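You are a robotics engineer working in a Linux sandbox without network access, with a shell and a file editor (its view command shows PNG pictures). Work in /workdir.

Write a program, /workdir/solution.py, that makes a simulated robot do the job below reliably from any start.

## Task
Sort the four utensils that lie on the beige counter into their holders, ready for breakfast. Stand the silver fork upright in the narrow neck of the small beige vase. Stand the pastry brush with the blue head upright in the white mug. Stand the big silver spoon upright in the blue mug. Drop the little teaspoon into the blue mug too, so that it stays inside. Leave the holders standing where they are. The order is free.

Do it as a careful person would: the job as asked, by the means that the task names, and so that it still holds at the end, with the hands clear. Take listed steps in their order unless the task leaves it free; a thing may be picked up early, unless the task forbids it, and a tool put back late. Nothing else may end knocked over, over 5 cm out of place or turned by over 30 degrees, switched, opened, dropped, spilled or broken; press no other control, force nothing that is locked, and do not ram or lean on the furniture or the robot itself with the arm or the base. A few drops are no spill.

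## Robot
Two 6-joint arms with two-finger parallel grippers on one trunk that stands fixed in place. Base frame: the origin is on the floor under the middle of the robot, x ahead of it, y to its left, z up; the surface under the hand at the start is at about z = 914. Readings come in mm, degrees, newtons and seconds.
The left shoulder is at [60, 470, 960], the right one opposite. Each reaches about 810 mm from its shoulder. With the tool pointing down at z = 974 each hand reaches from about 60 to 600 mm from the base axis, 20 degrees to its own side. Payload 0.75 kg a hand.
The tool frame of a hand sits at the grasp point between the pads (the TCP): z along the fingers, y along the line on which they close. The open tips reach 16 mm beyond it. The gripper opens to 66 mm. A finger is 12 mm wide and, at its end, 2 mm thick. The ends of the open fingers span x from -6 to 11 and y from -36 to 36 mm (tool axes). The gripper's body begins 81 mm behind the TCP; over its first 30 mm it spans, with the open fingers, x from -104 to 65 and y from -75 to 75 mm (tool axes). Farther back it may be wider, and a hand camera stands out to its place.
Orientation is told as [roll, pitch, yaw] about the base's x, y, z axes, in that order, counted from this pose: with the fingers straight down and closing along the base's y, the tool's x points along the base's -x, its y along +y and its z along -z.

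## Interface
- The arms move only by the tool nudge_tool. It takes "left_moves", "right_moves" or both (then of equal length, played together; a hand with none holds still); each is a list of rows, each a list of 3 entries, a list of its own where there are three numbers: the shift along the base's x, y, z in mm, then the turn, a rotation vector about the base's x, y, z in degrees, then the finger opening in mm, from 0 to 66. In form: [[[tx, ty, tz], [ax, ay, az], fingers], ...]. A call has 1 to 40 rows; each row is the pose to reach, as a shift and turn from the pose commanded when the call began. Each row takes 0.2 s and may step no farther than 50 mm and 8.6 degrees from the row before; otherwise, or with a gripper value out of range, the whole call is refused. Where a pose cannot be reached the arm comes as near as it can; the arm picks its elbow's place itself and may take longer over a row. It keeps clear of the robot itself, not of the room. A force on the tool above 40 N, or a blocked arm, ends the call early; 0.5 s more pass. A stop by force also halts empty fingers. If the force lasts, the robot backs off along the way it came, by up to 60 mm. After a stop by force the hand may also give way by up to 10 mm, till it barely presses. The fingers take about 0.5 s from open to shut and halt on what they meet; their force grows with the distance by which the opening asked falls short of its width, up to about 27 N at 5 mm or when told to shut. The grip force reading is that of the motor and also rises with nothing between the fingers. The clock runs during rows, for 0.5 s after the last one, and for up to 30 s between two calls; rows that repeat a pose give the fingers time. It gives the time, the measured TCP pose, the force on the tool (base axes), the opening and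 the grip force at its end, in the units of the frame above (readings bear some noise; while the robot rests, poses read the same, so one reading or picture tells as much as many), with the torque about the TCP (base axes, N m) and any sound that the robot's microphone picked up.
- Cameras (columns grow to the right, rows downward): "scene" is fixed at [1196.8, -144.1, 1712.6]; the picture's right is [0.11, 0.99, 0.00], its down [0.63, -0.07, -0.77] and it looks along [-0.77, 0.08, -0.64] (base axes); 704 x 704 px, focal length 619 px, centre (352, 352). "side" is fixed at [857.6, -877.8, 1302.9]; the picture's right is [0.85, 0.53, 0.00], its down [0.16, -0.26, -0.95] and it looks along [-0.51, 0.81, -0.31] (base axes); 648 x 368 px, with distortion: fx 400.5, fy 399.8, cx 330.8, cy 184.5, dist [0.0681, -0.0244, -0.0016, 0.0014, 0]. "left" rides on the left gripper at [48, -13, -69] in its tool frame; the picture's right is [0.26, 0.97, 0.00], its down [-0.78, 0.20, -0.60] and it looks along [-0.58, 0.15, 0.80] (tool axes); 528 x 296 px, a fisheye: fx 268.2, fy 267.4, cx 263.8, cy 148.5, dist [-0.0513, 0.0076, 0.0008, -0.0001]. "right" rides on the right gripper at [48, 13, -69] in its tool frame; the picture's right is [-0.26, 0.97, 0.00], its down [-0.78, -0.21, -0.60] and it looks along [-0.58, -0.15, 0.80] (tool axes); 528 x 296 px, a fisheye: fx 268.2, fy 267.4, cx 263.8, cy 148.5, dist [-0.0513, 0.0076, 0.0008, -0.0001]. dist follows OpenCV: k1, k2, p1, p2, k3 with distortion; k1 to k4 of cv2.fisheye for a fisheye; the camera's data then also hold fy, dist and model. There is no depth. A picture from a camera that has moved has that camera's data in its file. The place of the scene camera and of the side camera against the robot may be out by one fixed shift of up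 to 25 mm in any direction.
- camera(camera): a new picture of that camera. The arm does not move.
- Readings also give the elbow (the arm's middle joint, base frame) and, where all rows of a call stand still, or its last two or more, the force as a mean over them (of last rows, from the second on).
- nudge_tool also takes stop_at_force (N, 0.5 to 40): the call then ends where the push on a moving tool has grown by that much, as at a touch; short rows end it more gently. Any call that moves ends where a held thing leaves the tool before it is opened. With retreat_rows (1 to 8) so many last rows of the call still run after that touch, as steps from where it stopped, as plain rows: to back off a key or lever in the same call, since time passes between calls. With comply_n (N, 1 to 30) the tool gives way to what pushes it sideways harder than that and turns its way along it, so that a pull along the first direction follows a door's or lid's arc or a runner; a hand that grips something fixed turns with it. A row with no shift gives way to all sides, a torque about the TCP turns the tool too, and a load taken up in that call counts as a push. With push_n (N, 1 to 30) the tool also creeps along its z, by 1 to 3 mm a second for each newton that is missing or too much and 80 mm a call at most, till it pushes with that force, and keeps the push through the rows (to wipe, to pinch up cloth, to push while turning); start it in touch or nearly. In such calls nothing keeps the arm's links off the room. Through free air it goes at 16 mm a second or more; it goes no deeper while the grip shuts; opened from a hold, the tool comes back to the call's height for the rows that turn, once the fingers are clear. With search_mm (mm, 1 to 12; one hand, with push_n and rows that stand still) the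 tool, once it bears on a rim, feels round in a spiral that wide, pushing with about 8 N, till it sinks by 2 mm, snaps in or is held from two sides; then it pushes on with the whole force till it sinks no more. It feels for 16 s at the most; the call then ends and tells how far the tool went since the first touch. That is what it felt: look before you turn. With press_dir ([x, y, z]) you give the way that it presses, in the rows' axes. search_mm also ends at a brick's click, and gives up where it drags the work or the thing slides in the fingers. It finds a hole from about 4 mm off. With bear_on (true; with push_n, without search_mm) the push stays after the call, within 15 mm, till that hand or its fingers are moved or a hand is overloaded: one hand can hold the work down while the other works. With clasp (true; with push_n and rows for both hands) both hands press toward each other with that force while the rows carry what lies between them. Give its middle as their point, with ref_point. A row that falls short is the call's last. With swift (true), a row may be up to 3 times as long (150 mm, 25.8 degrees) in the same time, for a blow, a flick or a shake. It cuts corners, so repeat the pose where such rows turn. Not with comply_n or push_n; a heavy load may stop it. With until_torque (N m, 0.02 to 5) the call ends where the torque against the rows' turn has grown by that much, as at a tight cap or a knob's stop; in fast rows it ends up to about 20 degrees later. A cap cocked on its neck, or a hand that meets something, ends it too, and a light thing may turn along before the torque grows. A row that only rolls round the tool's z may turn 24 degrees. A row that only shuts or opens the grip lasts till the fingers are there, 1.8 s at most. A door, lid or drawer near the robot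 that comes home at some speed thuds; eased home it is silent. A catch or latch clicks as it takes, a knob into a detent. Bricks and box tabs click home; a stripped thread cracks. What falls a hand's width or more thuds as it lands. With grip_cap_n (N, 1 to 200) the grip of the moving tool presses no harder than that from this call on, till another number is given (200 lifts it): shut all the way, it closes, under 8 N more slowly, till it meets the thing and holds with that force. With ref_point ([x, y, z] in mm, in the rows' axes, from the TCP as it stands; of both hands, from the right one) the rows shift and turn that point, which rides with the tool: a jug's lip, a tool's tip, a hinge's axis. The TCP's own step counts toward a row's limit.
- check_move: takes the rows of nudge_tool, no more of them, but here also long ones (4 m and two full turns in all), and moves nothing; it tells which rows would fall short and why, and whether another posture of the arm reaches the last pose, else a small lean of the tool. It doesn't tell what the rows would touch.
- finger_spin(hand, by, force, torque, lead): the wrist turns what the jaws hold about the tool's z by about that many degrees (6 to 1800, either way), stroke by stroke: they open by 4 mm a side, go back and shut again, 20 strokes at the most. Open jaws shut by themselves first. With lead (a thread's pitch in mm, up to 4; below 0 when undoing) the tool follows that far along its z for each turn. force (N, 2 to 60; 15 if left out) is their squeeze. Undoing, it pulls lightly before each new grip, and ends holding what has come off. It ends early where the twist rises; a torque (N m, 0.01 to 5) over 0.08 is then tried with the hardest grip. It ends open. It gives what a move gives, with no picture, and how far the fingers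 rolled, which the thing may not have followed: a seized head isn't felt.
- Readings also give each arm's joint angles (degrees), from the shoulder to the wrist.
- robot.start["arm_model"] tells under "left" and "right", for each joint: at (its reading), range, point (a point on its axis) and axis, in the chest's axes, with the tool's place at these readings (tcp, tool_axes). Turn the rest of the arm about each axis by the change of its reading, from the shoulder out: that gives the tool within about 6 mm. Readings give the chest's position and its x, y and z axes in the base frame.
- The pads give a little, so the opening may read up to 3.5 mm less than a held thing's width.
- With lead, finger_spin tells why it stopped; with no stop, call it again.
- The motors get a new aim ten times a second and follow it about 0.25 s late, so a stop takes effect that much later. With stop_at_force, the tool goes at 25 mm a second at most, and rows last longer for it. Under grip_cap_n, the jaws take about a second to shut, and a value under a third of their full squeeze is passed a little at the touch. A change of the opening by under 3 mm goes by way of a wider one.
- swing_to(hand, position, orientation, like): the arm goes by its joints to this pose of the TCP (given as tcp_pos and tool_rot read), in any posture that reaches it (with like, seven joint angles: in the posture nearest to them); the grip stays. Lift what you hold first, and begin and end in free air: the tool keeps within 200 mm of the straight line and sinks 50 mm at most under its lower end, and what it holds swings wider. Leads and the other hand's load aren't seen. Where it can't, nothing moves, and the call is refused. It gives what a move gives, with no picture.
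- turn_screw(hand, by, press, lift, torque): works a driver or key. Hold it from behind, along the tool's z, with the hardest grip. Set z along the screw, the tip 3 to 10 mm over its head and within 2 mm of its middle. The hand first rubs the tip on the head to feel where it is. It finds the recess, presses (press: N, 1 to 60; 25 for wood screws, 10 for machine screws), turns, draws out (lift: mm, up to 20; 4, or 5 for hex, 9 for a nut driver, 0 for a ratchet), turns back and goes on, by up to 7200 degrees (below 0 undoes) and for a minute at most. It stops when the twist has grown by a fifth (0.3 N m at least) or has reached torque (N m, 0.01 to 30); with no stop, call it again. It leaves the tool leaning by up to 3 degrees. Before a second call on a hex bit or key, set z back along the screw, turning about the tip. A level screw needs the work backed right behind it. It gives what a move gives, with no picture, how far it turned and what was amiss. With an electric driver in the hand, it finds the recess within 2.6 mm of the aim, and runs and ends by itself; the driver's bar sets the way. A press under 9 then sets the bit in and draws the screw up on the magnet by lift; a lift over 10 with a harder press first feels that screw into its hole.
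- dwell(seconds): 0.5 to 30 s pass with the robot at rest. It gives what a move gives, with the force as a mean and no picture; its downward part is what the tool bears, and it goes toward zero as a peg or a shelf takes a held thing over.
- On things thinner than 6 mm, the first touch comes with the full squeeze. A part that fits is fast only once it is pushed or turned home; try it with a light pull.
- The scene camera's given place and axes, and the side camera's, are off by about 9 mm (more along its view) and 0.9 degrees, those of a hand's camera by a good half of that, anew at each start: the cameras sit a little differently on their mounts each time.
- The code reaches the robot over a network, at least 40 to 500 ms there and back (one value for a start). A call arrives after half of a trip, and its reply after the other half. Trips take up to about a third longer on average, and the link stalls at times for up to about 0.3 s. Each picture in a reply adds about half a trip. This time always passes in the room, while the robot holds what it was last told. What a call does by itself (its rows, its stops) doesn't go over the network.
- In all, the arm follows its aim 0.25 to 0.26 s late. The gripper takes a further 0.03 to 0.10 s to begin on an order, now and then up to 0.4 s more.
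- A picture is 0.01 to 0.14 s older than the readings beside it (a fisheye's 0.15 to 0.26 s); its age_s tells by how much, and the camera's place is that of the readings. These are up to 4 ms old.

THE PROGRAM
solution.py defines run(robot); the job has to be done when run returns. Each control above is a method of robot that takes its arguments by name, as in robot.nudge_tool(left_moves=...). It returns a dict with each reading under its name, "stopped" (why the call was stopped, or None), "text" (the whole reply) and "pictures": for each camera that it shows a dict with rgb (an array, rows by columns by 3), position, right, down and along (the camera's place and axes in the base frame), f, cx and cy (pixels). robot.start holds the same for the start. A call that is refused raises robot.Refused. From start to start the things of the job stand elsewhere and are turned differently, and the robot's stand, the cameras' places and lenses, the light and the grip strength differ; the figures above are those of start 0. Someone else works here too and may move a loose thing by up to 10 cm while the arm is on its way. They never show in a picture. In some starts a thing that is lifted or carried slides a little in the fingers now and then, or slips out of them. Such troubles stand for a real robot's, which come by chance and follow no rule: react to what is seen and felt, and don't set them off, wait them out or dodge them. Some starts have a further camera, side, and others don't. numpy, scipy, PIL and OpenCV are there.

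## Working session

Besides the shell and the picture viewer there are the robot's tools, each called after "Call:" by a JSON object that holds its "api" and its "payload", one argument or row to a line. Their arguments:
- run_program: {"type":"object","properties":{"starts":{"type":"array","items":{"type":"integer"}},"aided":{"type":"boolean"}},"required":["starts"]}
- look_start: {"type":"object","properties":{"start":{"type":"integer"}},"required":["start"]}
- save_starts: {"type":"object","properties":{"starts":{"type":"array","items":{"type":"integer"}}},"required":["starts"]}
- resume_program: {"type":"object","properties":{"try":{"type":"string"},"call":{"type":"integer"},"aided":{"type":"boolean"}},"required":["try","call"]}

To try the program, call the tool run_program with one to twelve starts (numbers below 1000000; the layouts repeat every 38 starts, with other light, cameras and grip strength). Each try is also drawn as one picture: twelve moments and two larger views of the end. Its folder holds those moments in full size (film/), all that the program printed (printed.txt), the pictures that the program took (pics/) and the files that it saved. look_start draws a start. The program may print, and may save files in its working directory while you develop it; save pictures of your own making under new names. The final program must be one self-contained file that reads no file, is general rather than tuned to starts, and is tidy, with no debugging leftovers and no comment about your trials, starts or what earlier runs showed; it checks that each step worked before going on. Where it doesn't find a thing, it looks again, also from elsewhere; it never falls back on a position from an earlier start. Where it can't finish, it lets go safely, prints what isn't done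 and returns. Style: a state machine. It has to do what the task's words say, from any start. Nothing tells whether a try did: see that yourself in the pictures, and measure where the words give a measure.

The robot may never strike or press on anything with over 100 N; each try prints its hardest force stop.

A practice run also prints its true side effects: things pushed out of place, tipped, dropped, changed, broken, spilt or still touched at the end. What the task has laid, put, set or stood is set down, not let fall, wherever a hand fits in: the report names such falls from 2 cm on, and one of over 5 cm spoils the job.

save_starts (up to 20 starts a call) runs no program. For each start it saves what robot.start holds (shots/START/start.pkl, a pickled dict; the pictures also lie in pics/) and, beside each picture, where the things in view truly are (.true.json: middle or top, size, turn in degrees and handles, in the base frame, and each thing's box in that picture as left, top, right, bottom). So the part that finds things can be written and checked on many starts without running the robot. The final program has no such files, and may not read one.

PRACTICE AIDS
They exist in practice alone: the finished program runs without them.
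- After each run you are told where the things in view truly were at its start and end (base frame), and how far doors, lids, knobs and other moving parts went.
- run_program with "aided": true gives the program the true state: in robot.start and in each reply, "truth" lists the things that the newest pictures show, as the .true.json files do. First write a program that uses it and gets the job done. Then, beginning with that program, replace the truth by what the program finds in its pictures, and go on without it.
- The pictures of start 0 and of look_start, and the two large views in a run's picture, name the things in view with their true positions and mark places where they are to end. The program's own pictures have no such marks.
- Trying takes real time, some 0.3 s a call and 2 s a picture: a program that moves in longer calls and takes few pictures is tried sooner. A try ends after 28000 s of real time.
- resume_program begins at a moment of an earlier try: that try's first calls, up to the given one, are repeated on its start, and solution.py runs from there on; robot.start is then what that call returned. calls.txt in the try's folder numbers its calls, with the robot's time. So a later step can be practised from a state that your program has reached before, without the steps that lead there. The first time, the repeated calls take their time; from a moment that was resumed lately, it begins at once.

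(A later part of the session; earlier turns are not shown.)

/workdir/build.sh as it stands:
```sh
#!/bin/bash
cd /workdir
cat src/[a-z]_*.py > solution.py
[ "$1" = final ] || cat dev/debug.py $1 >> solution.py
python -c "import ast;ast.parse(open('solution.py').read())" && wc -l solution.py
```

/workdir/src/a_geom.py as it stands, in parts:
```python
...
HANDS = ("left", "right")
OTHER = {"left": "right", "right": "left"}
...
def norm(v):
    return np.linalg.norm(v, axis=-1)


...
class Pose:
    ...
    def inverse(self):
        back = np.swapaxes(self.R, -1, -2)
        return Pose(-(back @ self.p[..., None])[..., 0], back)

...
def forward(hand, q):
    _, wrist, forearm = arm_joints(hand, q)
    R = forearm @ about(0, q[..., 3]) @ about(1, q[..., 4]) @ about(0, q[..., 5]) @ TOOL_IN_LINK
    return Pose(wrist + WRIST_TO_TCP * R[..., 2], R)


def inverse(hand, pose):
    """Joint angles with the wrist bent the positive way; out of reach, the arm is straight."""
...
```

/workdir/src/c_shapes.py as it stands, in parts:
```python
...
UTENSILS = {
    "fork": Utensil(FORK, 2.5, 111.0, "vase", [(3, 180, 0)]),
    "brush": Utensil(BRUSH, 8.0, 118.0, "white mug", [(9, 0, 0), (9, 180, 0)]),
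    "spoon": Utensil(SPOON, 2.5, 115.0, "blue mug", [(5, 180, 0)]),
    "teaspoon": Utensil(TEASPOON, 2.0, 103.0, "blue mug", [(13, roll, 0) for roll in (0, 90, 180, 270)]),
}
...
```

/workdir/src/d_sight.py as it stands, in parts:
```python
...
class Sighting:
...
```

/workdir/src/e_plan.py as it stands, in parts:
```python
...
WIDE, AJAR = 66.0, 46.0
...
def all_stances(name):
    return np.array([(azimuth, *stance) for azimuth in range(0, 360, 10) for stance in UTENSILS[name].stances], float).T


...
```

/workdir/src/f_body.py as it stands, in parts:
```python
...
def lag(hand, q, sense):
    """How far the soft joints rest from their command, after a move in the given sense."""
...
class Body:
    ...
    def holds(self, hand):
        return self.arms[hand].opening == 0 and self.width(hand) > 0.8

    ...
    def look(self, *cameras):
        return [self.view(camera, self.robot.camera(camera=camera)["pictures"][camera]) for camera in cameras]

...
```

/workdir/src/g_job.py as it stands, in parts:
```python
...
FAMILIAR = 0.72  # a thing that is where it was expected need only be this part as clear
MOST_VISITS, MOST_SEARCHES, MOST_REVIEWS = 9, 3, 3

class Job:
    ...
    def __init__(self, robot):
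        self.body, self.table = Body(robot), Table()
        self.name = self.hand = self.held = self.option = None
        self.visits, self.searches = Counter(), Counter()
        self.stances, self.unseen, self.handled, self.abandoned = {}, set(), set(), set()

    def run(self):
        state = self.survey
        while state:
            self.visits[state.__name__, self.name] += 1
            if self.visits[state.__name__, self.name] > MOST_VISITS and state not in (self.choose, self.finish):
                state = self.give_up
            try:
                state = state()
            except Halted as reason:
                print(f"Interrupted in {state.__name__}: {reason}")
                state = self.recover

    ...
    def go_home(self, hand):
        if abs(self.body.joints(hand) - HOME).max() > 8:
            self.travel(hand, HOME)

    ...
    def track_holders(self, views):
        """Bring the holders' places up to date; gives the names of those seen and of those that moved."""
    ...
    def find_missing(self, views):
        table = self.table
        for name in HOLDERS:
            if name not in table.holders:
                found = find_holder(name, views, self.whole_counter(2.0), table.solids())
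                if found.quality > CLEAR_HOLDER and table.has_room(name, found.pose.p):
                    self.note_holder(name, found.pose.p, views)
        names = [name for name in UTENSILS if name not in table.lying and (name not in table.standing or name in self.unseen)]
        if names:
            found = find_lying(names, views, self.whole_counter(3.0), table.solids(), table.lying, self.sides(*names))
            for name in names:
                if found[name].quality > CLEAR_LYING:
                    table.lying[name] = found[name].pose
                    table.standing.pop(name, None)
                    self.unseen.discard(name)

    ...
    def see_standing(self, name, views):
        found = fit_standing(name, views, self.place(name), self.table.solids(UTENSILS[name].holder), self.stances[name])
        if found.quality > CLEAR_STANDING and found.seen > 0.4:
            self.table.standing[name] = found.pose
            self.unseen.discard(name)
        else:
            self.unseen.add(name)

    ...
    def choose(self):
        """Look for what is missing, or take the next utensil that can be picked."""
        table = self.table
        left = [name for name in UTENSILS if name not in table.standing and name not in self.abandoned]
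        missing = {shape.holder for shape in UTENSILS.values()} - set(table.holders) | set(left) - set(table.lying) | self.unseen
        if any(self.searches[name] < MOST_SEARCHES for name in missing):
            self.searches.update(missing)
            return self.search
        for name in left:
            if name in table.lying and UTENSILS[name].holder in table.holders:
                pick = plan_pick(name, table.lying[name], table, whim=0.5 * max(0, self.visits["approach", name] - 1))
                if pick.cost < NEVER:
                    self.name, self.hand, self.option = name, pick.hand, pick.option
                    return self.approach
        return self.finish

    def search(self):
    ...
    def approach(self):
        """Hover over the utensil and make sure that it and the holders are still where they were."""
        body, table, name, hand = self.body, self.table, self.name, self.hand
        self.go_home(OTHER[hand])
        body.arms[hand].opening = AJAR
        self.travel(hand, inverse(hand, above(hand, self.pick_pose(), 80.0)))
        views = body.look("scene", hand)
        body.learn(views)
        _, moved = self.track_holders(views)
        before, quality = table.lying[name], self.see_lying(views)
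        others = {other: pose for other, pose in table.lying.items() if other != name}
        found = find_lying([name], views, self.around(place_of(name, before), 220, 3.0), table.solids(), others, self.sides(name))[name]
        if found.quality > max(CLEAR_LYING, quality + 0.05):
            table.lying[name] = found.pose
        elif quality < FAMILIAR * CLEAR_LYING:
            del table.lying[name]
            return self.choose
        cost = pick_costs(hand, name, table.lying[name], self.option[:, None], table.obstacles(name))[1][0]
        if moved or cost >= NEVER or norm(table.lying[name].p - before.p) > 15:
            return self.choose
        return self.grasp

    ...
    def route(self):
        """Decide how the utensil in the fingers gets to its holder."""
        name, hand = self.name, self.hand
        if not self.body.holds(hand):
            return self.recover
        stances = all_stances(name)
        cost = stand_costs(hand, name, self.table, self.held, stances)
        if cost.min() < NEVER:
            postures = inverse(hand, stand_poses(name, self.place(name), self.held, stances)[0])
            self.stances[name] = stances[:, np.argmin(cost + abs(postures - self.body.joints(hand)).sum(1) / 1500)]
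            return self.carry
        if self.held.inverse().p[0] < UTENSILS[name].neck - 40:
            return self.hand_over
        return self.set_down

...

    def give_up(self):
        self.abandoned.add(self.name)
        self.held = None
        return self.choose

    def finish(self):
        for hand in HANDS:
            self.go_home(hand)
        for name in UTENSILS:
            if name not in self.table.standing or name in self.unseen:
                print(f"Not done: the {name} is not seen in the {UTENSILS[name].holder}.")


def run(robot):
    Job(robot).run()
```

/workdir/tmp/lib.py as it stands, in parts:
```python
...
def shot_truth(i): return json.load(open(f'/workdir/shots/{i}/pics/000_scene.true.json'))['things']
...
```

```bash
cd /workdir && cat dev/debug.py tmp/fake.py tmp/lib.py tmp/show.sh tmp/moves.py tmp/trace.py tmp/pics.py
```

```text
# ===== practice only =====
import sys, pickle, time, traceback, os
np.set_printoptions(suppress=True, linewidth=200, precision=1)
LOG = []
def _things(T):
    o = {}; mugs = sorted([t for t in T if t['name'] == 'mug'], key=lambda t: t['centre'][1])
    for t in T:
        if 'size' in t: o[{'small vase': 'vase', 'pastry brush': 'brush'}.get(t['name'], t['name'])] = t
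    return o
class Proxy:
    def __init__(s, r):
        s.r = r; s.start = r.start; s.Refused = r.Refused; LOG.append(('start', {}, r.start)); s.n = 0; s.truth = r.start.get('truth')
    def __getattr__(s, name):
        def call(**k):
            r = getattr(s.r, name)(**k); s.n += 1
            q = {a: b for a, b in r.items() if a != 'pictures'}
            q['pictures'] = {c: {**p, 'rgb': cv2.imencode('.png', np.ascontiguousarray(p['rgb']))[1]} for c, p in r.get('pictures', {}).items()}
            LOG.append((name, k, q))
            if r.get('truth'): s.truth = r['truth']
            if r.get('stopped'): print('   [%d] STOPPED' % s.n, r['stopped'])
            return r
        return call
def _wrap(cls, name, after=None, before=None):
    f = getattr(cls, name) if not isinstance(cls, dict) else cls[name]
    def g(*a, **k):
        if before: before(*a, **k)
        r = f(*a, **k)
        if after: after(r, *a, **k)
        return r
    g.__name__ = name
    if isinstance(cls, dict): cls[name] = g
    else: setattr(cls, name, g)
T0 = time.time(); JOB = [None]
def _n(): return JOB[0].body.robot.n
def _pp(P): return (P.p.copy(), P.R.copy())
def _enter(state):
    def before(job):
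        JOB[0] = job
        print('[%d] t=%.0f real=%.0f cpu=%.0f %s %s %s %s' % (_n(), job.body.reading['time'], time.time() - T0, time.process_time(), state.upper(), job.name, job.hand, job.option if state in ('approach', 'grasp') else job.stances.get(job.name)))
        LOG.append(('state', dict(state=state, name=job.name, hand=job.hand, option=job.option, held=job.held and _pp(job.held), errors=job.body.calibration.errors.copy(),
                                  holders=dict(job.table.holders), handles=dict(job.table.handles), edge=job.table.edge, lying={n: _pp(p) for n, p in job.table.lying.items()},
                                  standing={n: _pp(p) for n, p in job.table.standing.items()}), {}))
    return before
for _s in ('survey choose search approach grasp route hand_over set_down carry watch aim lower release verify recover finish review give_up').split():
    if hasattr(Job, _s): _wrap(Job, _s, before=_enter(_s))
def _truth(name, pose):
    T = JOB[0].body.robot.truth
    t = _things(T).get(name) if T else None
    if not t: return ''
    c = pose.apply(UTENSILS[name].edge[0]); c = pose.point((UTENSILS[name].edge[0].min(0) + UTENSILS[name].edge[0].max(0)) / 2)
    d = unit(np.array(t['centre']) - t['handles'][0])
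    return ' | vs truth dc %s z %s/%s tilt %s yaw %s (%.0f,%.0f)' % (c - t['centre'], np.array([f(pose.apply(UTENSILS[name].edge[0])[:, 2]) for f in (min, max)]), t['foot_top_z'], t['tilt'], t['yaw'], np.degrees(np.arcsin(pose.R[2, 0])), bearing(pose.R[:, 0]))
def _held(r, name, views, tool, held, place, solids):
    sh = UTENSILS[name]
    print('   [%d] held q=%.2f seen=%.1f foot moved %s tcp-in-utensil %s w=%.1f%s' % (_n(), r.quality, r.seen, r.pose.p - held.p, r.pose.inverse().p, JOB[0].body.width(JOB[0].hand), _truth(name, tool @ r.pose)))
    LOG.append(('held', dict(name=name, tool=_pp(tool), held=_pp(held), found=_pp(r.pose), quality=r.quality, n=len(views), hand=JOB[0].hand), {}))
_wrap(globals(), 'fit_held', _held)
def _stand(r, name, views, place, solids, stance):
    line = unit(r.pose.R @ (UTENSILS[name].spine(UTENSILS[name].neck) - UTENSILS[name].spine(0.0)))
    print('   [%d] standing %s %s q=%.2f seen=%.1f lean %.0f az %.0f%s' % (_n(), name, stance[:3], r.quality, r.seen, np.degrees(np.arccos(line[2])), bearing(line), _truth(name, r.pose)))
    LOG.append(('standing', dict(name=name, found=_pp(r.pose), quality=r.quality, n=len(views), place=place, stance=stance), {}))
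_wrap(globals(), 'fit_standing', _stand)
_wrap(globals(), 'find_lying', lambda r, *a: [print('   [%d] found %s q=%.2f seen=%.1f at %s up %.0f%s' % (_n(), n, s.quality, s.seen, place_of(n, s.pose), s.pose.R[2, 2], _truth(n, s.pose))) for n, s in r.items()])
_wrap(globals(), 'find_holder', lambda r, n, *a: print('   [%d] found %s q=%.2f seen=%.1f at %s' % (_n(), n, r.quality, r.seen, r.pose.p[:2])))
_wrap(globals(), 'plan_pick', lambda r, n, l, t, d=True, whim=0: d and print('   plan', n, r))
_wrap(Job, 'track_holders', lambda r, job, v: print('   [%d] holders' % _n(), {n[:5]: p[:2].round().tolist() for n, p in job.table.holders.items()}, 'unseen', set(job.table.holders) - r[0] or '', 'MOVED %s %s' % (r[1], job.table.handles) if r[1] else ''))
_wrap(Body, 'learn', lambda r, b, v: print('   calib ties', len(b.calibration.ties), b.calibration.errors if len(v) > 4 else ''))
def _reach(r, b, hand, pose, *a):
    t = b.tool(hand); print('   [%d] reach %s %s err %s %.1f F %s w %.1f' % (_n(), hand[0], pose.p, t.p - pose.p, norm(turn_vector(t.R @ pose.R.T)), b.reading[hand + '_contact_force'], b.width(hand)))
_wrap(Body, 'reach', _reach)
_wrap(Body, 'nudge', lambda r, b, h, p: sys._getframe(2).f_code.co_name != 'reach' and _reach(r, b, h, p))
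def _glide(r, b, ways):
    for h, w in ways.items(): print('   [%d] glide %s vias %d to %s err %s' % (_n(), h[0], len(w) - 1, np.round(w[-1]), b.tool(h).p - forward(h, np.array(w[-1])).p))
_wrap(Body, 'glide', _glide)
_wrap(Body, 'play', lambda r, b, aims: LOG.append(('played', {h: (inverse(h, b.arms[h].command), b.arms[h].q.copy()) for h in aims}, {})))
_wrap(Body, 'grip', lambda r, b, h, *o: print('   [%d] grip %s %.0f -> %.1f F %s z %.1f' % (_n(), h[0], o[-1], b.width(h), b.reading[h + '_contact_force'], b.tool(h).p[2])))
_wrap(Job, 'see_lying', lambda r, job, v: print('   [%d] lying q=%.2f%s' % (_n(), r, _truth(job.name, job.table.lying[job.name]))))
_run = run
def run(robot):
    try:
        globals().get('variant', lambda r: 0)(robot)
        _run(Proxy(robot))
    except Exception:
        traceback.print_exc(); print(traceback.format_exc())
    finally:
        print('END real=%.0f cpu=%.0f' % (time.time() - T0, time.process_time()))
        pickle.dump(LOG, open('log.pkl', 'wb'))
# dry run without physics: kinematic robot, true geometry in place of sight
import sys; sys.path.insert(0,'/workdir/tmp')
exec(open('/workdir/solution.py').read())
from lib import true_table, shot_truth
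import lib
class Fake:
    class Refused(Exception): pass
    def __init__(s,i):
        s.start=pickle.load(open(f'/workdir/shots/{i}/start.pkl','rb')); s.cmd={h:read_pose(s.start,h) for h in HANDS}; s.w={h:66 for h in HANDS}; s.t=0; s.T=true_table(shot_truth(i)); s.mingap=1e9
    def nudge_tool(s,**k):
        for h in HANDS:
            if h+'_moves' in k:
                R=k[h+'_moves']; assert 0<len(R)<=40; P=[s.cmd[h]]+[s.cmd[h].adjusted(np.r_[r[0],r[1]]) for r in R]
                for a,b in zip(P,P[1:]): assert norm(a.p-b.p)<=50 and norm(turn_vector(a.R@b.R.T))<=8.6,(norm(a.p-b.p),norm(turn_vector(a.R@b.R.T)))
                s.cmd[h]=P[-1]; s.w[h]=max(R[-1][2],5)
        s.t+=.5+.2*len(R); r={'time':s.t,'stopped':None}
        for h in HANDS:
            P=forward(h,inverse(h,s.cmd[h])+DROOP); r[h+'_tcp_pos']=P.p; r[h+'_tool_rot']=Rotation.from_matrix(P.R@TOOL_DOWN).as_euler('xyz',degrees=True); r[h+'_grip_width']=s.w[h]; r[h+'_contact_force']=0
        return r
def dry(i):
    F=Fake(i); G=globals()
    Body.look=lambda s,*c:[View('scene',F.start['pictures']['scene']) for _ in c]; Body.learn=lambda s,v:None; Calibration.set_reference=lambda s,v:None
    G['counter_edge']=lambda v:min(p.p[0] for p in F.T.lying.values())-30
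    def fm(job,v): job.table.holders=F.T.holders; job.table.handles=F.T.handles; job.table.lying={n:Pose(p.p,p.R) for n,p in F.T.lying.items()}
    Job.find_missing=fm; Job.track_holders=lambda j,v:(set(j.table.holders),set())
    G['find_lying']=lambda names,*a:{n:Sighting(Pose(F.T.lying[n].p,F.T.lying[n].R),.7,2) for n in names}
    G['fit_lying']=lambda n,*a:Sighting(Pose(F.T.lying[n].p,F.T.lying[n].R),.7,2)
    G['fit_held']=lambda n,v,t,h,s:Sighting(h,.7,2)
    last={}
    rel=Job.release
    def release(j): last[j.name]=j.body.tool(j.hand)@j.held; return rel(j)
    Job.release=release
    G['fit_standing']=lambda n,*a:Sighting(last[n],.7,2)
    try: _run(Proxy(F))
    finally: Job.release=rel
for i in sys.argv[1:]: print('=====',i); dry(int(i))
import glob, pickle, sys, json, time, os
sys.path.insert(0,'/workdir/tmp')
for _f in sorted(glob.glob('/workdir/src/[a-z]_*.py')): exec(compile(open(_f).read(),_f,'exec'))
from mont import mont
np.set_printoptions(suppress=True,linewidth=200,precision=2)
def things(T):
    o={}; mugs=sorted([t for t in T if t['name']=='mug'],key=lambda t:t['centre'][1])
    for t in T:
        if 'size' not in t: continue
        d=heading(t['yaw']); c=np.array(t['centre']); n=t['name']
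        if n=='mug': n='white mug' if t is mugs[0] else 'blue mug'; c=c-18.3*d
        o[{'small vase':'vase','pastry brush':'brush'}.get(n,n)]=dict(c=c,d=d,yaw=t['yaw'],size=t['size'],raw=t)
    return o
def make_views(L,cal):
    views=[]; last=L[0][2]
    for n,k,r in L:
        if 'right_tcp_pos' in r: last=r
        for name,p in r.get('pictures',{}).items():
            if name=='side': continue
            v=View(name,p); v.q={h:inverse(h,read_pose(last,h)) for h in HANDS}; v.truth=r.get('truth'); v.grip={h:last[h+'_grip_width'] for h in HANDS}
            if name in HANDS: v.joints=v.q[name]=inverse(name,v.stated@cal.mount[name].inverse())
            views.append(v)
    return views
def settle(cal,views):
    for v in views:
        v.pose=cal.camera_pose(v); v.cache={}
        v.robot=np.concatenate([robot_balls(h,v.q[h]+cal.offsets(h),hand_balls(v.grip[h])) for h in HANDS if h!=v.name])
def cached(run):
    if isinstance(run,int):
        start=pickle.load(open(f'/workdir/shots/{run}/start.pkl','rb')); L=[('start',{},start)]
        start['truth']=json.load(open(f'/workdir/shots/{run}/pics/000_scene.true.json'))['things']
    else: L=pickle.load(open(f'/workdir/runs/{run}/log.pkl','rb')); start=L[0][2]
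    cal=Calibration(start); views=make_views(L,cal); f=f'/workdir/tmp/cal_{run}.pkl'
    cal.scene=[v for v in views if v.name=='scene'][0]
    if not os.path.exists(f):
        cal.set_reference(cal.scene)
        for v in views:
            if v.name in HANDS: cal.learn(v)
        pickle.dump((cal.errors,None),open(f,'wb'))
    cal.errors=pickle.load(open(f,'rb'))[0]; settle(cal,views)
    return cal,views,start
def bgr(v): return np.ascontiguousarray(v.rgb[...,::-1])
def draw(im,v,pts,col=(0,255,0),S=1):
    for u in v.project(pts.reshape(-1,3)): 
        if abs(u).max()<3000: cv2.circle(im,(int((u[0]+.5)*S),int((u[1]+.5)*S)),1,col,-1)
def true_table(T):
    O=things(T); t=Table()
    for n,o in O.items():
        if n in HOLDERS:
            t.holders[n]=on_counter(o['c'][:2])
            if 'mug' in n: t.handles[n]=o['yaw']
        else: t.lying[n]=lying_at(UTENSILS[n],False)(np.r_[o['c'][:2],o['yaw']])
    return t
def shot_truth(i): return json.load(open(f'/workdir/shots/{i}/pics/000_scene.true.json'))['things']
def load(run):
    L=pickle.load(open(f'/workdir/runs/{run}/log.pkl','rb'))
    n=0; out=[]
    for name,k,r in L:
        if name not in ('start','state','held','standing','played','note'): n+=1
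        out.append((n,name,k,r))
    return out
def rgb_of(p):
    return cv2.imdecode(p['rgb'],1) if p['rgb'].ndim<3 else p['rgb']
def views_at(run_or_L,calls):
    """views of the given camera calls, posed with the calibration of the state then"""
    L=load(run_or_L) if isinstance(run_or_L,str) else run_or_L
    cal=Calibration(L[0][3]); last=L[0][3]; out=[]
    nxt={}
    for n,name,k,r in L:
        if name=='state' and n<=max(calls): cal.errors=k['errors']; st=k
    for n,name,k,r in L:
        if 'right_tcp_pos' in r: last=r
        if name=='camera' and n in calls:
            c=k['camera']; p=dict(r['pictures'][c]); p['rgb']=rgb_of(p)
            v=View(c,p); v.q={h:inverse(h,read_pose(last,h)) for h in HANDS}; v.truth=r.get('truth'); v.grip={h:last[h+'_grip_width'] for h in HANDS}; v.n=n
            if c in HANDS: v.joints=v.q[c]=inverse(c,v.stated@cal.mount[c].inverse())
            out.append(v)
    settle(cal,out)
    return cal,out,st
#!/bin/bash
# show.sh run from to
python - "$@" <<'P'
import sys,re
run=sys.argv[1]; a=int(sys.argv[2]) if len(sys.argv)>2 else 0; b=int(sys.argv[3]) if len(sys.argv)>3 else 9999
n=0
for l in open(f'/workdir/runs/{run}/printed.txt'):
    m=re.match(r'\s*\[(\d+)\]',l)
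    if m: n=int(m.group(1))
    if a<=n<=b:
        l=l.rstrip().replace('np.float64','').replace('.0,',',').replace('.0]',']')
        if 'holders {' in l and 'MOVED' not in l:
            u=l.split('unseen')[1].strip()
            if not u: continue
            l='   [%d] unseen %s'%(n,u)
        l=re.sub(r' +',' ',l); l=re.sub(r' real=\d+ cpu=\d+','',l)
        print(l[:200])
P
import sys; sys.path.insert(0,'/workdir/tmp')
from lib import *
for run in sys.argv[1:]:
    print(run); last={}; state=None
    for n,name,k,r in load(run):
        if name=='state': state=(k['state'],k['name'])
        for t in r.get('truth') or []:
            if 'size' not in t or t['name'] not in ('mug','small vase'): continue
            c=np.array(t['centre']); key=min(last,key=lambda q:norm(last[q][0]-c)+1000*(q[0]!=t['name']),default=None)
            if key is None or key[0]!=t['name'] or (n==0): key=(t['name'],len(last)); last[key]=(c,t['yaw'],t['tilt'],n); continue
            if norm(last[key][0]-c)>1.5 or abs(last[key][1]-t['yaw'])>1 or t['tilt']!=last[key][2]:
                print('  [%d..%d]'%(last[key][3],n),state,key,'moved',c-last[key][0],'yaw',t['yaw']-last[key][1],'tilt',t['tilt'])
            last[key]=(c,t['yaw'],t['tilt'],n)
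import sys; sys.path.insert(0,'/workdir/tmp')
from lib import *
run,a,b=sys.argv[1],int(sys.argv[2]),int(sys.argv[3])
L=load(run); cal=Calibration(L[0][3]); np.set_printoptions(precision=1)
for n,name,k,r in L:
    if name=='state': cal.errors=k['errors']
    if name=='nudge_tool': last=r; rows=len(list(k.values())[0])
    if name=='played' and a<=n<=b:
        for h,(c,q) in k.items():
            t=forward(h,q+cal.offsets(h)); tc=forward(h,c+cal.offsets(h))
            print(n,h[0],'rows',rows,'cmd',tc.p,'at',t.p,'q',q,'q-c',q-c,'F',last[h+'_contact_force'])
import sys; sys.path.insert(0,'/workdir/tmp')
from lib import *
# pics.py cols scale run:call,call ...
cols=int(sys.argv[1]); S=float(sys.argv[2]); ims=[]; labs=[]
for a in sys.argv[3:]:
    run,calls=a.split(':'); calls=[int(c) for c in calls.split(',')]
    L=load(run)
    for n,name,k,r in L:
        if name=='camera' and n in calls:
            c=k['camera']; im=np.ascontiguousarray(rgb_of(r['pictures'][c])[...,::-1])
            if c=='scene':
                T=things(L[0][3]['truth']) if L[0][3].get('truth') else None
                v=View(c,{**r['pictures'][c],'rgb':im}); u=v.project(np.array([480.,0,1020])).astype(int)
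                x0=int(np.clip(u[0]-264,0,im.shape[1]-528)); y0=int(np.clip(u[1]-148,0,im.shape[0]-296)); im=im[y0:y0+296,x0:x0+528]
            ims.append(im); labs.append(f'{run} {n} {c}')
mont(ims,'/workdir/tmp/m.png',cols,S,labels=labs)
```

```bash
cd /workdir && python - <<'E'
import re
p='src/g_job.py'; s=open(p).read()
s=s.replace('''MOST_VISITS, MOST_SEARCHES, MOST_REVIEWS = 9, 3, 3''','''MOST_VISITS, MOST_SEARCHES = 9, 3''')
s=s.replace('''and state not in (self.choose, self.finish):''','''and state != self.choose:''')
s=s.replace('''        table = self.table
        left = [name for name in UTENSILS if name not in table.standing and name not in self.abandoned]''','''        table, self.name = self.table, None
        left = [name for name in UTENSILS if name not in table.standing and name not in self.abandoned]''')
s=s.replace('''                    return self.approach
        return self.finish
''','''                    return self.approach
        return self.report if self.reviewed else self.review
''')
s=s.replace('''        self.visits, self.searches = Counter(), Counter()''','''        self.visits, self.searches, self.reviewed = Counter(), Counter(), False''')
s=s.replace('''        body, table, name, hand = self.body, self.table, self.name, self.hand
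        self.go_home(OTHER[hand])
        body.arms[hand].opening = AJAR''','''        body, table, name, hand = self.body, self.table, self.name, self.hand
        self.reviewed = False
        self.go_home(OTHER[hand])
        body.arms[hand].opening = AJAR''')
s=s.replace('''        if not self.body.holds(hand):
            return self.recover
        stances = all_stances(name)''','''        if not self.body.holds(hand):
            return self.recover
        if name in self.abandoned:
            return self.set_down
        stances = all_stances(name)''')
i=s.index('    def give_up(self):'); j=s.index('def run(robot):')
s=s[:i]+'''    def give_up(self):
        """Leave what has failed too often; a utensil in the fingers is laid on the counter."""
        if self.name is None or self.name in self.abandoned:
            return self.report
        self.abandoned.add(self.name)
        self.visits.clear()
        return self.choose if self.held is None else self.set_down

    def review(self):
        """With both hands clear, see that everything still stands in its holder."""
        for hand in HANDS:
            self.go_home(hand)
        views = self.body.look("scene", *HANDS)
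        self.track_holders(views)
        for name in self.table.standing:
            self.see_standing(name, views)
        self.reviewed = True
        return self.choose

    def report(self):
        for name, shape in UTENSILS.items():
            if name not in self.table.standing or name in self.unseen:
                print(f"Not done: the {name} is not seen in the {shape.holder}.")


'''+s[j:]
open(p,'w').write(s)

p='tmp/lib.py'; s=open(p).read()
s=s.replace("(np.r_[o['c'][:2],o['yaw']])","(np.r_[o['c'][:2],o['yaw']+180*(n=='teaspoon')])")
open(p,'w').write(s)
p='dev/debug.py'; s=open(p).read()
s=s.replace("recover finish review give_up","recover report review give_up")
open(p,'w').write(s)
p='tmp/fake.py'; s=open(p).read()
s=s.replace("P=forward(h,inverse(h,s.cmd[h])+DROOP);","qc=inverse(h,s.cmd[h]); fr=abs(lag(h,qc,np.ones(6))-lag(h,qc,0.)); mid=qc+lag(h,qc,0.); s.q[h]=np.clip(s.q.get(h,mid),mid-fr,mid+fr); P=forward(h,s.q[h]);")
s=s.replace("s.mingap=1e9","s.q={}")
s=s.replace("G['fit_held']=lambda n,v,t,h,s:Sighting(h,.7,2)","G['fit_held']=lambda n,v,t,h,p,s:Sighting(h,.7,2)")
s=s.replace("s.w[h]=max(R[-1][2],5)","s.w[h]=max(R[-1][2],5)")
open(p,'w').write(s)
E
./build.sh && time python tmp/fake.py 0 2>&1 | cut -c1-170 | head -150
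```

```text
1811 solution.py
===== 0
[0] t=0 real=0 cpu=1 SURVEY None None None
   [2] glide r vias 0 to [  46.   30.   38.  -59.   96. -147.] err [ 1.07 -0.18 -3.99]
   [2] glide l vias 0 to [  1.   9.  56. -41.  87. -94.] err [ 6.37  0.77 -8.07]
   [4] glide r vias 0 to [25. 28. 37. 45. 66. 78.] err [-0.17 -0.16 -0.1 ]
   [4] glide l vias 0 to [  -9.  -14.  107.  -60.   59. -117.] err [-4.08 -0.63  2.82]
   [7] glide r vias 0 to [ 38.  11.  62.  10.  47. 131.] err [ 0.04 -0.14 -0.2 ]
   [7] glide l vias 0 to [-46.  30.  38.  59.  96. 147.] err [-2.34 -0.35  1.42]
   [9] glide r vias 0 to [-1.  9. 56. 41. 87. 94.] err [-0.11  0.12 -0.25]
   [9] glide l vias 0 to [-25.  28.  37. -45.  66. -78.] err [-2.07 -0.16  1.85]
   [10] glide r vias 0 to [  9. -14. 107.  60.  59. 117.] err [ 0.15  0.06 -0.48]
   [10] glide l vias 0 to [ -38.   11.   62.  -10.   47. -131.] err [-1.53 -0.09  1.31]
   [11] glide l vias 0 to [  0. -19.  91.   0. 108.   0.] err [-1.17 -0.25  0.62]
   [11] glide r vias 0 to [  0. -19.  91.   0. 108.   0.] err [ 0.11  0.08 -0.47]
[11] t=50 real=0 cpu=2 CHOOSE None None None
   plan fork Pick(cost=np.float64(0.6997504458260859), hand='right', option=array([111.,   0.,   0.,   0.]))
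[11] t=50 real=1 cpu=2 APPROACH fork right [111.   0.   0.   0.]
   [12] glide r vias 0 to [  6.  17.  76.   0.  86. -71.] err [ 0.24  0.06 -0.55]
   [12] lying q=0.70
[12] t=53 real=1 cpu=2 GRASP fork right [111.   0.   0.   0.]
   [13] reach r [ 516.04 -418.85  958.  ] err [0.07 0.05 0.02] 0.0 F 0 w 46.0
   [13] lying q=0.70
   [14] reach r [ 516.04 -418.85  944.  ] err [ 0.01  0.04 -0.  ] 0.0 F 0 w 46.0
   [15] reach r [ 516.04 -418.85  927.  ] err [ 0.01  0.04 -0.  ] 0.0 F 0 w 46.0
   [17] grip r 0 -> 5.0 F 0 z 927.0
   [18] reach r [ 516.04 -418.85  960.  ] err [-0.09  0.08  0.26] 0.0 F 0 w 5.0
   [19] reach r [ 503.61 -420.24 1010.  ] err [-0.07  0.07  0.05] 0.0 F 0 w 5.0
[19] t=66 real=1 cpu=2 ROUTE fork right None
[19] t=66 real=1 cpu=2 CARRY fork right [ 50.   3. 180.   0.]
   [20] glide r vias 1 to [ 22.  46.  27.  49.  38. -47.] err [-0.32  0.16 -1.94]
[20] t=71 real=1 cpu=2 WATCH fork right [ 50.   3. 180.   0.]
   [21] glide l vias 1 to [ -35.   39.   60. -141.   31.  -29.] err [-1.77 -0.5   1.43]
[21] t=78 real=2 cpu=3 AIM fork right [ 50.   3. 180.   0.]
   [22] reach r [ 692.3  -116.88 1138.5 ] err [ 0.67 -0.47  1.82] 0.6 F 0 w 5.0
[22] t=80 real=2 cpu=3 LOWER fork right [ 50.   3. 180.   0.]
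   [23] reach r [ 692.3  -116.88 1123.5 ] err [-0.02  0.05 -0.02] 0.0 F 0 w 5.0
   [23] reach r [ 692.3  -116.88 1121.5 ] err [-0.02  0.05  1.98] 0.0 F 0 w 5.0
   [24] reach r [ 692.3  -116.88 1093.5 ] err [ 0.09  0.09 -0.54] 0.0 F 0 w 5.0
   [25] reach r [ 692.94 -116.11 1058.  ] err [ 0.04 -0.05  0.03] 0.0 F 0 w 5.0
   [26] reach r [ 696.15 -112.28 1038.  ] err [-0.05 -0.01 -0.31] 0.0 F 0 w 5.0
   [27] reach r [ 696.15 -112.28 1027.  ] err [ 0.39 -0.27  0.24] 0.1 F 0 w 5.0
[27] t=88 real=2 cpu=3 RELEASE fork right [ 50.   3. 180.   0.]
   [30] grip r 46 -> 46.0 F 0 z 1027.2
   [31] reach r [ 664.45 -150.61 1041.84] err [-0.06  0.05  0.68] 0.1 F 0 w 46.0
[31] t=94 real=2 cpu=3 VERIFY fork right [ 50.   3. 180.   0.]
[31] t=94 real=2 cpu=3 CHOOSE fork right [ 50.   3. 180.   0.]
   plan brush Pick(cost=np.float64(1.9404844154828533), hand='right', option=array([118.,   0., -10.,   0.]))
[31] t=94 real=2 cpu=3 APPROACH brush right [118.   0. -10.   0.]
   [32] glide l vias 0 to [  0. -19.  91.   0. 108.   0.] err [-0.73 -0.14  0.32]
   [33] glide r vias 2 to [  25.   40.   38.    9.   98. -155.] err [ 0.26  0.02 -0.15]
   [33] lying q=0.70
[33] t=109 real=3 cpu=5 GRASP brush right [118.   0. -10.   0.]
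   [34] reach r [ 556.05 -208.01  962.1 ] err [-0.02 -0.01 -0.01] 0.3 F 0 w 46.0
   [34] lying q=0.70
   [35] reach r [ 556.05 -208.01  948.1 ] err [-0.02 -0.07  0.33] 0.0 F 0 w 46.0
   [36] reach r [ 556.05 -208.01  931.1 ] err [ 0.13 -0.17  1.19] 0.1 F 0 w 46.0
   [38] grip r 0 -> 5.0 F 0 z 932.3
   [39] reach r [ 556.05 -208.01  964.1 ] err [ 0.05  0.02 -0.34] 0.0 F 0 w 5.0
   [40] reach r [ 545.   -213.85 1014.1 ] err [-0.27  0.34  0.39] 0.1 F 0 w 5.0
[40] t=122 real=3 cpu=5 ROUTE brush right None
[40] t=122 real=3 cpu=5 CARRY brush right [290.   9.   0.   0.]
   [41] glide r vias 2 to [ 13.  38.  51.  98.  87. -89.] err [  6.74   1.56 -16.68]
[41] t=129 real=4 cpu=5 WATCH brush right [290.   9.   0.   0.]
   [43] glide l vias 1 to [-75.  44.  46.  99.  66.  90.] err [ 2.73  1.76 -1.63]
[43] t=138 real=5 cpu=6 AIM brush right [290.   9.   0.   0.]
   [45] reach r [ 545.24 -157.75 1145.36] err [ 0.04 -0.   -0.46] 0.0 F 0 w 5.0
[45] t=141 real=5 cpu=6 LOWER brush right [290.   9.   0.   0.]
   [46] reach r [ 545.24 -157.75 1130.36] err [-0.05 -0.02  0.  ] 0.0 F 0 w 5.0
   [46] reach r [ 545.24 -157.75 1128.36] err [-0.05 -0.02  2.  ] 0.0 F 0 w 5.0
   [47] reach r [ 545.24 -157.75 1100.36] err [-0.1  -0.03 -0.  ] 0.0 F 0 w 5.0
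   [48] reach r [ 545.59 -158.69 1062.36] err [-0.13 -0.01  0.05] 0.0 F 0 w 5.0
   [49] reach r [ 547.3  -163.39 1042.36] err [-0.1  -0.03 -0.08] 0.0 F 0 w 5.0
   [50] reach r [ 547.3  -163.39 1031.36] err [-0.03 -0.02 -0.01] 0.0 F 0 w 5.0
[50] t=150 real=5 cpu=6 RELEASE brush right [290.   9.   0.   0.]
   [53] grip r 46 -> 46.0 F 0 z 1031.3
   [54] reach r [ 555.82 -212.47 1036.93] err [ 0.02 -0.1   0.22] 0.0 F 0 w 46.0
[54] t=156 real=5 cpu=6 VERIFY brush right [290.   9.   0.   0.]
[54] t=156 real=5 cpu=6 CHOOSE brush right [290.   9.   0.   0.]
   plan spoon Pick(cost=np.float64(0.2713676093219539), hand='left', option=array([115.,  20.,   0., 180.]))
[54] t=156 real=5 cpu=7 APPROACH spoon left [115.  20.   0. 180.]
   [55] glide r vias 1 to [  0. -19.  91.   0. 108.   0.] err [-0.95 -0.22  2.48]
   [57] glide l vias 1 to [-36.  39.  43.  10.  81. -29.] err [-0.9  -0.36  0.38]
   [57] lying q=0.70
[57] t=172 real=6 cpu=8 GRASP spoon left [115.  20.   0. 180.]
   [58] reach l [569.85 143.47 958.75] err [-0.01  0.01 -0.02] 0.0 F 0 w 46.0
   [58] lying q=0.70
   [59] reach l [569.85 143.47 944.75] err [ 0.01  0.02 -0.  ] 0.0 F 0 w 46.0
   [60] reach l [569.85 143.47 927.75] err [ 0.01  0.02 -0.  ] 0.0 F 0 w 46.0
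   [62] grip l 0 -> 5.0 F 0 z 927.7
   [63] reach l [569.85 143.47 960.75] err [0.   0.05 0.4 ] 0.0 F 0 w 5.0
   [64] reach l [ 559.32  150.22 1010.75] err [0.43 0.65 0.11] 0.1 F 0 w 5.0
[64] t=184 real=7 cpu=8 ROUTE spoon left None
[64] t=184 real=7 cpu=8 CARRY spoon left [250.   5. 180.   0.]
   [66] glide l vias 2 to [ -38.   38.   31.  -53.   87. -118.] err [-0.78 -0.3   0.33]
[66] t=195 real=7 cpu=9 WATCH spoon left [250.   5. 180.   0.]
   [67] glide r vias 1 to [ 75.  20.  52. -27.  94.  42.] err [-0.7  -0.18  1.97]
[67] t=200 real=7 cpu=9 AIM spoon left [250.   5. 180.   0.]
   [68] reach l [ 403.33   -5.77 1145.73] err [-0.71 -0.35  0.58] 0.1 F 0 w 5.0
[68] t=202 real=7 cpu=9 LOWER spoon left [250.   5. 180.   0.]
   [69] reach l [ 403.33   -5.77 1130.73] err [-0.57 -0.44 -0.  ] 0.1 F 0 w 5.0
   [69] reach l [ 403.33   -5.77 1128.73] err [-0.57 -0.44  2.  ] 0.1 F 0 w 5.0
   [70] reach l [ 403.33   -5.77 1100.73] err [-0.57 -0.45 -0.02] 0.1 F 0 w 5.0
   [71] reach l [ 402.99   -6.71 1062.73] err [ 0.31  0.19 -0.04] 0.0 F 0 w 5.0
   [73] reach l [ 401.28  -11.41 1042.73] err [ 0.07 -0.06 -0.43] 0.0 F 0 w 5.0
   [74] reach l [ 401.28  -11.41 1031.73] err [-0.06  0.05  0.43] 0.0 F 0 w 5.0
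[74] t=212 real=8 cpu=9 RELEASE spoon left [250.   5. 180.   0.]
   [77] grip l 46 -> 46.0 F 0 z 1032.2
   [78] reach l [ 417.18   32.54 1059.99] err [-0.2   0.14  0.86] 0.1 F 0 w 46.0
[78] t=218 real=8 cpu=9 VERIFY spoon left [250.   5. 180.   0.]
[78] t=218 real=8 cpu=9 CHOOSE spoon left [250.   5. 180.   0.]
   plan teaspoon Pick(cost=np.float64(0.7883676821303371), hand='left', option=array([103.,  30.,   0., 180.]))
[78] t=218 real=9 cpu=11 APPROACH teaspoon left [103.  30.   0. 180.]
   [79] glide r vias 0 to [  0. -19.  91.   0. 108.   0.] err [-0.71 -0.16  1.81]
   [80] glide l vias 1 to [-46.  10.  92.  31.  78. -93.] err [  0.35  -1.31 -13.12]
   [80] lying q=0.70
[80] t=228 real=10 cpu=11 GRASP teaspoon left [103.  30.   0. 180.]
   [82] reach l [428.23 237.18 958.36] err [-0.16  0.16 -0.27] 0.0 F 0 w 46.0
   [82] lying q=0.70
   [83] reach l [428.23 237.18 944.36] err [ 0.09 -0.05  0.24] 0.0 F 0 w 46.0
   [84] reach l [428.23 237.18 927.36] err [-0.05  0.07 -0.01] 0.0 F 0 w 46.0
   [86] grip l 0 -> 5.0 F 0 z 927.3
   [87] reach l [428.23 237.18 960.36] err [ 0.12 -0.06  0.22] 0.0 F 0 w 5.0
   [88] reach l [ 417.66  243.86 1010.36] err [ 0.15 -0.22  0.14] 0.0 F 0 w 5.0
[88] t=241 real=10 cpu=11 ROUTE teaspoon left None
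[88] t=241 real=10 cpu=11 CARRY teaspoon left [160.  13. 270.   0.]
   [89] glide l vias 1 to [-35.  19.  62. -59.  76. -94.] err [-1.95  0.44  1.82]
[89] t=246 real=11 cpu=12 WATCH teaspoon left [160.  13. 270.   0.]
   [90] glide r vias 0 to [ 74.  13.  66. -26.  72.  66.] err [-0.49 -0.13  1.39]
[90] t=252 real=11 cpu=12 AIM teaspoon left [160.  13. 270.   0.]
   [91] reach l [ 388.48   40.14 1138.03] err [ 1.05 -0.31  0.74] 0.5 F 0 w 5.0
[91] t=254 real=11 cpu=12 LOWER teaspoon left [160.  13. 270.   0.]
   [92] reach l [ 388.48   40.14 1123.03] err [-0.37  0.25  1.27] 0.1 F 0 w 5.0
   [93] reach l [ 388.48   40.14 1121.03] err [ 0.39 -0.25 -1.65] 0.2 F 0 w 5.0
   [94] reach l [ 388.48   40.14 1093.03] err [-0.07  0.03  0.06] 0.0 F 0 w 5.0
   [95] reach l [ 387.54   40.48 1055.03] err [0.14 0.23 0.08] 0.0 F 0 w 5.0
   [96] reach l [ 382.84   42.19 1035.03] err [-0.33 -0.2   0.06] 0.0 F 0 w 5.0
   [97] reach l [ 382.84   42.19 1024.03] err [-0.31 -0.2   0.02] 0.0 F 0 w 5.0
[97] t=264 real=11 cpu=12 RELEASE teaspoon left [160.  13. 270.   0.]
   [100] grip l 46 -> 46.0 F 0 z 1024.0
   [101] reach l [ 393.64   88.58 1048.41] err [0.01 0.06 0.48] 0.0 F 0 w 46.0
[101] t=270 real=11 cpu=12 VERIFY teaspoon left [160.  13. 270.   0.]
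[101] t=270 real=11 cpu=12 CHOOSE teaspoon left [160.  13. 270.   0.]
[101] t=270 real=11 cpu=12 REVIEW None left None
   [102] glide l vias 0 to [  0. -19.  91.   0. 108.   0.] err [-0.51 -0.11  2.1 ]
   [103] glide r vias 0 to [  0. -19.  91.   0. 108.   0.] err [-0.53 -0.12  1.33]
[103] t=280 real=11 cpu=12 CHOOSE None left None
[103] t=280 real=11 cpu=12 REPORT None left None
real	0m12.734s
user	0m11.487s
sys	0m0.971s
```

```bash
cd /workdir && (python tmp/fake.py 1 2 3 4 5 6 7 8 9 10 > tmp/o1.txt 2>&1 &  python tmp/fake.py 11 12 13 14 15 16 17 18 19 > tmp/o2.txt 2>&1; wait); cat tmp/o1.txt tmp/o2.txt | grep -E "=====|plan |HAND_OVER|SET_DOWN|Interr|Not done|GIVE|Error|REPORT|SEARCH" | sed 's/np.float64//; s/Pick(cost=//; s/option=array//; s/real=[0-9]* //' | cut -c1-110 | awk '{printf "%s", ($0 ~ /=====/ ? "\n" $0 : " |" $0)}' | sed 's/  */ /g; s/\(\.[0-9]\)[0-9]*/\1/g; s/hand=//g; s/plan //g' 
```

```text
===== 1 | fork (4.7), 'right', ([ 59., 0., 0., 180.])) |[19] t=65 cpu=2 HAND_OVER fork right None | brush (0.4), 'right', ([118., 40., 0., 180.])) | spoon (0.6), 'left', ([115., 20., 0., 0.])) | teaspoon (0.7), 'left', ([103., 30., 0., 0.])) |[109] t=298 cpu=13 REPORT None left None
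===== 2 | fork (4.7), 'right', ([ 59., 0., 0., 180.])) |[19] t=65 cpu=13 HAND_OVER fork right None | brush (0.1), 'right', ([118., 30., 0., 180.])) | spoon (0.2), 'left', ([115., 20., 0., 180.])) | teaspoon (0.7), 'left', ([103., 30., 0., 180.])) |[109] t=294 cpu=24 REPORT None left None
===== 3 | fork (1.3), 'right', ([111., -10., 0., 0.])) | brush (0.0), 'right', ([118., 20., 0., 180.])) | spoon (0.2), 'left', ([115., 20., 0., 0.])) | teaspoon (1.0), 'left', ([103., 20., 0., 180.])) |[98] t=262 cpu=34 REPORT None left None
===== 4 | fork (4.7), 'right', ([ 59., 0., 0., 180.])) |[19] t=67 cpu=35 HAND_OVER fork right None | brush (1.3), 'right', ([118., -10., 10., 0.])) | spoon (1.8), 'left', ([115., 10., -10., 0.])) | teaspoon (0.8), 'left', ([103., 10., 0., 0.])) |[116] t=307 cpu=45 REPORT None left None
===== 5 | fork (1.1), 'right', ([111., -10., 0., 0.])) | brush (0.2), 'right', ([118., 10., 0., 0.])) | spoon (1.4), 'left', ([115., 20., -10., 180.])) | teaspoon (0.7), 'left', ([103., 30., 0., 180.])) |[102] t=278 cpu=56 REPORT None left None
===== 6 | fork (0.1), 'right', ([111., 20., 0., 0.])) | brush (0.0), 'right', ([118., 10., 0., 0.])) | spoon (2.5), 'left', ([115., 20., -10., 0.])) | teaspoon (0.7), 'left', ([103., 30., 0., 180.])) |[103] t=270 cpu=65 REPORT None left None
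===== 7 | fork (4.7), 'right', ([59., 20., 0., 0.])) |[19] t=68 cpu=66 HAND_OVER fork right None | brush (1.8), 'left', ([118., 40., 0., 0.])) | spoon (4.4), 'left', ([115., 0., -20., 0.])) | teaspoon (0.7), 'left', ([103., 30., 0., 180.])) |[111] t=301 cpu=77 REPORT None left None
===== 8 | fork (0.4), 'right', ([111., 10., 0., 0.])) | brush (0.7), 'right', ([118., 0., 10., 0.])) | spoon (6.2), 'left', ([ 63., -20., 0., 0.])) |[62] t=170 cpu=84 HAND_OVER spoon left None | teaspoon (0.7), 'left', ([103., 30., 0., 180.])) |[112] t=306 cpu=90 REPORT None left None
===== 9 | fork (4.7), 'right', ([ 59., 0., 0., 180.])) |[19] t=66 cpu=91 HAND_OVER fork right None | brush (0.0), 'right', ([118., 20., 0., 0.])) | spoon (5.1), 'left', ([ 63., 0., 0., 180.])) |[71] t=203 cpu=97 HAND_OVER spoon left None |[71] t=203 cpu=97 SET_DOWN spoon left None | spoon (1.0), 'left', ([115., 20., -10., 180.])) | spoon (5.1), 'left', ([ 63., 0., 0., 180.])) |[86] t=233 cpu=104 HAND_OVER spoon left None |[86] t=233 cpu=104 SET_DOWN spoon left None | spoon (2.0), 'left', ([115., 10., -10., 180.])) | spoon (5.2), 'left', ([ 63., 0., 0., 180.])) |[101] t=261 cpu=110 HAND_OVER spoon left None |[101] t=261 cpu=110 SET_DOWN spoon left None | spoon (1.1), 'left', ([115., 30., -10., 0.])) | spoon (5.7), 'left', ([ 53., -20., -10., 180.])) |[118] t=302 cpu=117 HAND_OVER spoon left None |[118] t=302 cpu=118 SET_DOWN spoon left None | spoon (3.3), 'left', ([115., 0., -10., 180.])) | spoon (5.5), 'left', ([ 63., 0., 0., 180.])) |[133] t=330 cpu=122 HAND_OVER spoon left None |[133] t=330 cpu=123 SET_DOWN spoon left None | spoon (2.7), 'left', ([109., 20., -10., 0.])) |[139] t=342 cpu=128 GIVE_UP spoon left None | teaspoon (0.7), 'left', ([103., 30., 0., 180.])) |[161] t=400 cpu=131 REPORT None left None |Not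 done: the spoon is not seen in the blue mug.
===== 10 | fork (0.5), 'right', ([111., 0., 0., 0.])) | brush (0.1), 'right', ([118., 30., 0., 180.])) | spoon (3.0), 'left', ([115., 0., -10., 180.])) | teaspoon (0.7), 'left', ([103., 30., 0., 180.])) |[101] t=268 cpu=141 REPORT None left None
===== 11 | fork (4.7), 'right', ([ 59., 0., 0., 180.])) |[19] t=66 cpu=2 HAND_OVER fork right None | brush (1.5), 'right', ([118., -10., 10., 0.])) | spoon (0.8), 'left', ([115., 10., 0., 180.])) | teaspoon (0.8), 'left', ([103., 30., 0., 0.])) |[108] t=295 cpu=15 REPORT None left None
===== 12 | fork (0.1), 'right', ([111., 20., 0., 0.])) | brush (0.0), 'right', ([118., 10., 0., 0.])) | spoon (2.3), 'left', ([115., 0., -10., 180.])) | teaspoon (0.8), 'left', ([103., 20., 0., 0.])) |[101] t=272 cpu=25 REPORT None left None
===== 13 | fork (1.8), 'right', ([111., -10., 10., 0.])) | brush (0.0), 'right', ([118., 20., 0., 180.])) | spoon (0.2), 'left', ([115., 20., 0., 180.])) | teaspoon (0.7), 'left', ([103., 30., 0., 180.])) |[101] t=262 cpu=34 REPORT None left None
===== 14 | fork (0.5), 'right', ([111., 10., 0., 0.])) | brush (2.7), 'right', ([118., 30., 10., 0.])) | spoon (1.4), 'left', ([115., 10., 10., 180.])) | teaspoon (1.0), 'left', ([103., 0., 0., 0.])) |[101] t=267 cpu=42 REPORT None left None
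===== 15 | fork (0.3), 'right', ([111., 10., 0., 0.])) | brush (0.3), 'right', ([118., 0., 0., 0.])) | spoon (0.2), 'left', ([115., 20., 0., 180.])) | teaspoon (0.7), 'left', ([103., 30., 0., 180.])) |[99] t=259 cpu=50 REPORT None left None
===== 16 | fork (0.1), 'right', ([111., 20., 0., 180.])) | brush (0.0), 'right', ([118., 10., 0., 0.])) | spoon (1.3), 'left', ([115., 20., 10., 0.])) | teaspoon (0.8), 'left', ([103., 10., 0., 0.])) |[102] t=265 cpu=61 REPORT None left None
===== 17 | fork (2.9), 'right', ([111., -20., -10., 0.])) | brush (0.4), 'right', ([118., 40., 0., 180.])) | spoon (0.2), 'left', ([115., 20., 0., 0.])) | teaspoon (0.7), 'left', ([103., 30., 0., 180.])) |[99] t=255 cpu=69 REPORT None left None
===== 18 | fork (0.4), 'right', ([111., 10., 0., 0.])) | brush (0.1), 'right', ([118., 30., 0., 180.])) | spoon (0.2), 'left', ([115., 20., 0., 0.])) | teaspoon (1.0), 'left', ([103., 0., 0., 0.])) |[105] t=283 cpu=83 REPORT None left None
===== 19 | fork (0.5), 'right', ([111., 0., 0., 0.])) | brush (0.2), 'right', ([118., 30., 0., 180.])) | spoon (0.4), 'left', ([115., 10., 0., 180.])) | teaspoon (0.8), 'left', ([103., 20., 0., 0.])) |[102] t=267 cpu=91 REPORT None left None
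```

```bash
cd /workdir && python - <<'E'
import sys; sys.path.insert(0,'tmp')
from lib import *
V=[[t['centre'][:2] for t in shot_truth(i) if t['name']=='small vase'][0] for i in range(20)]
open('dev/layouts.py','w').write('VASES = np.array(%s)\ndef layout(robot):\n    c = [t["centre"][:2] for t in robot.start["truth"] if t["name"] == "small vase"][0]\n    return int(norm(VASES - c).argmin())\n'%V)
print(V)
E
cat dev/layouts.py > dev/variants.py; cat >> dev/variants.py <<'E'
def variant(robot):
    i = layout(robot)
    UTENSILS['fork'].stances = [[(3, 180, 0)], [(7, 0, 0)], [(1, 180, 0)], [(12, 0, 0)]][i % 4]
    UTENSILS['spoon'].stances = [[(5, 180, 0)], [(8, 0, 0)], [(2, 180, 0)], [(12, 0, 0)], [(9, 180, 0)], [(5, 0, 0)]][i % 6]
    print('VARIANT', i, UTENSILS['fork'].stances, UTENSILS['spoon'].stances)
E
./build.sh dev/variants.py
```

```text
[[688.0, -122.0], [613.0, 125.0], [615.0, 122.0], [580.0, 58.0], [666.0, 62.0], [617.0, 21.0], [536.0, -53.0], [670.0, 125.0], [590.0, -2.0], [674.0, 134.0], [670.0, -155.0], [685.0, 151.0], [520.0, 15.0], [630.0, 22.0], [577.0, 14.0], [555.0, 27.0], [609.0, -128.0], [631.0, 34.0], [604.0, -13.0], [645.0, -69.0]]
1820 solution.py
```

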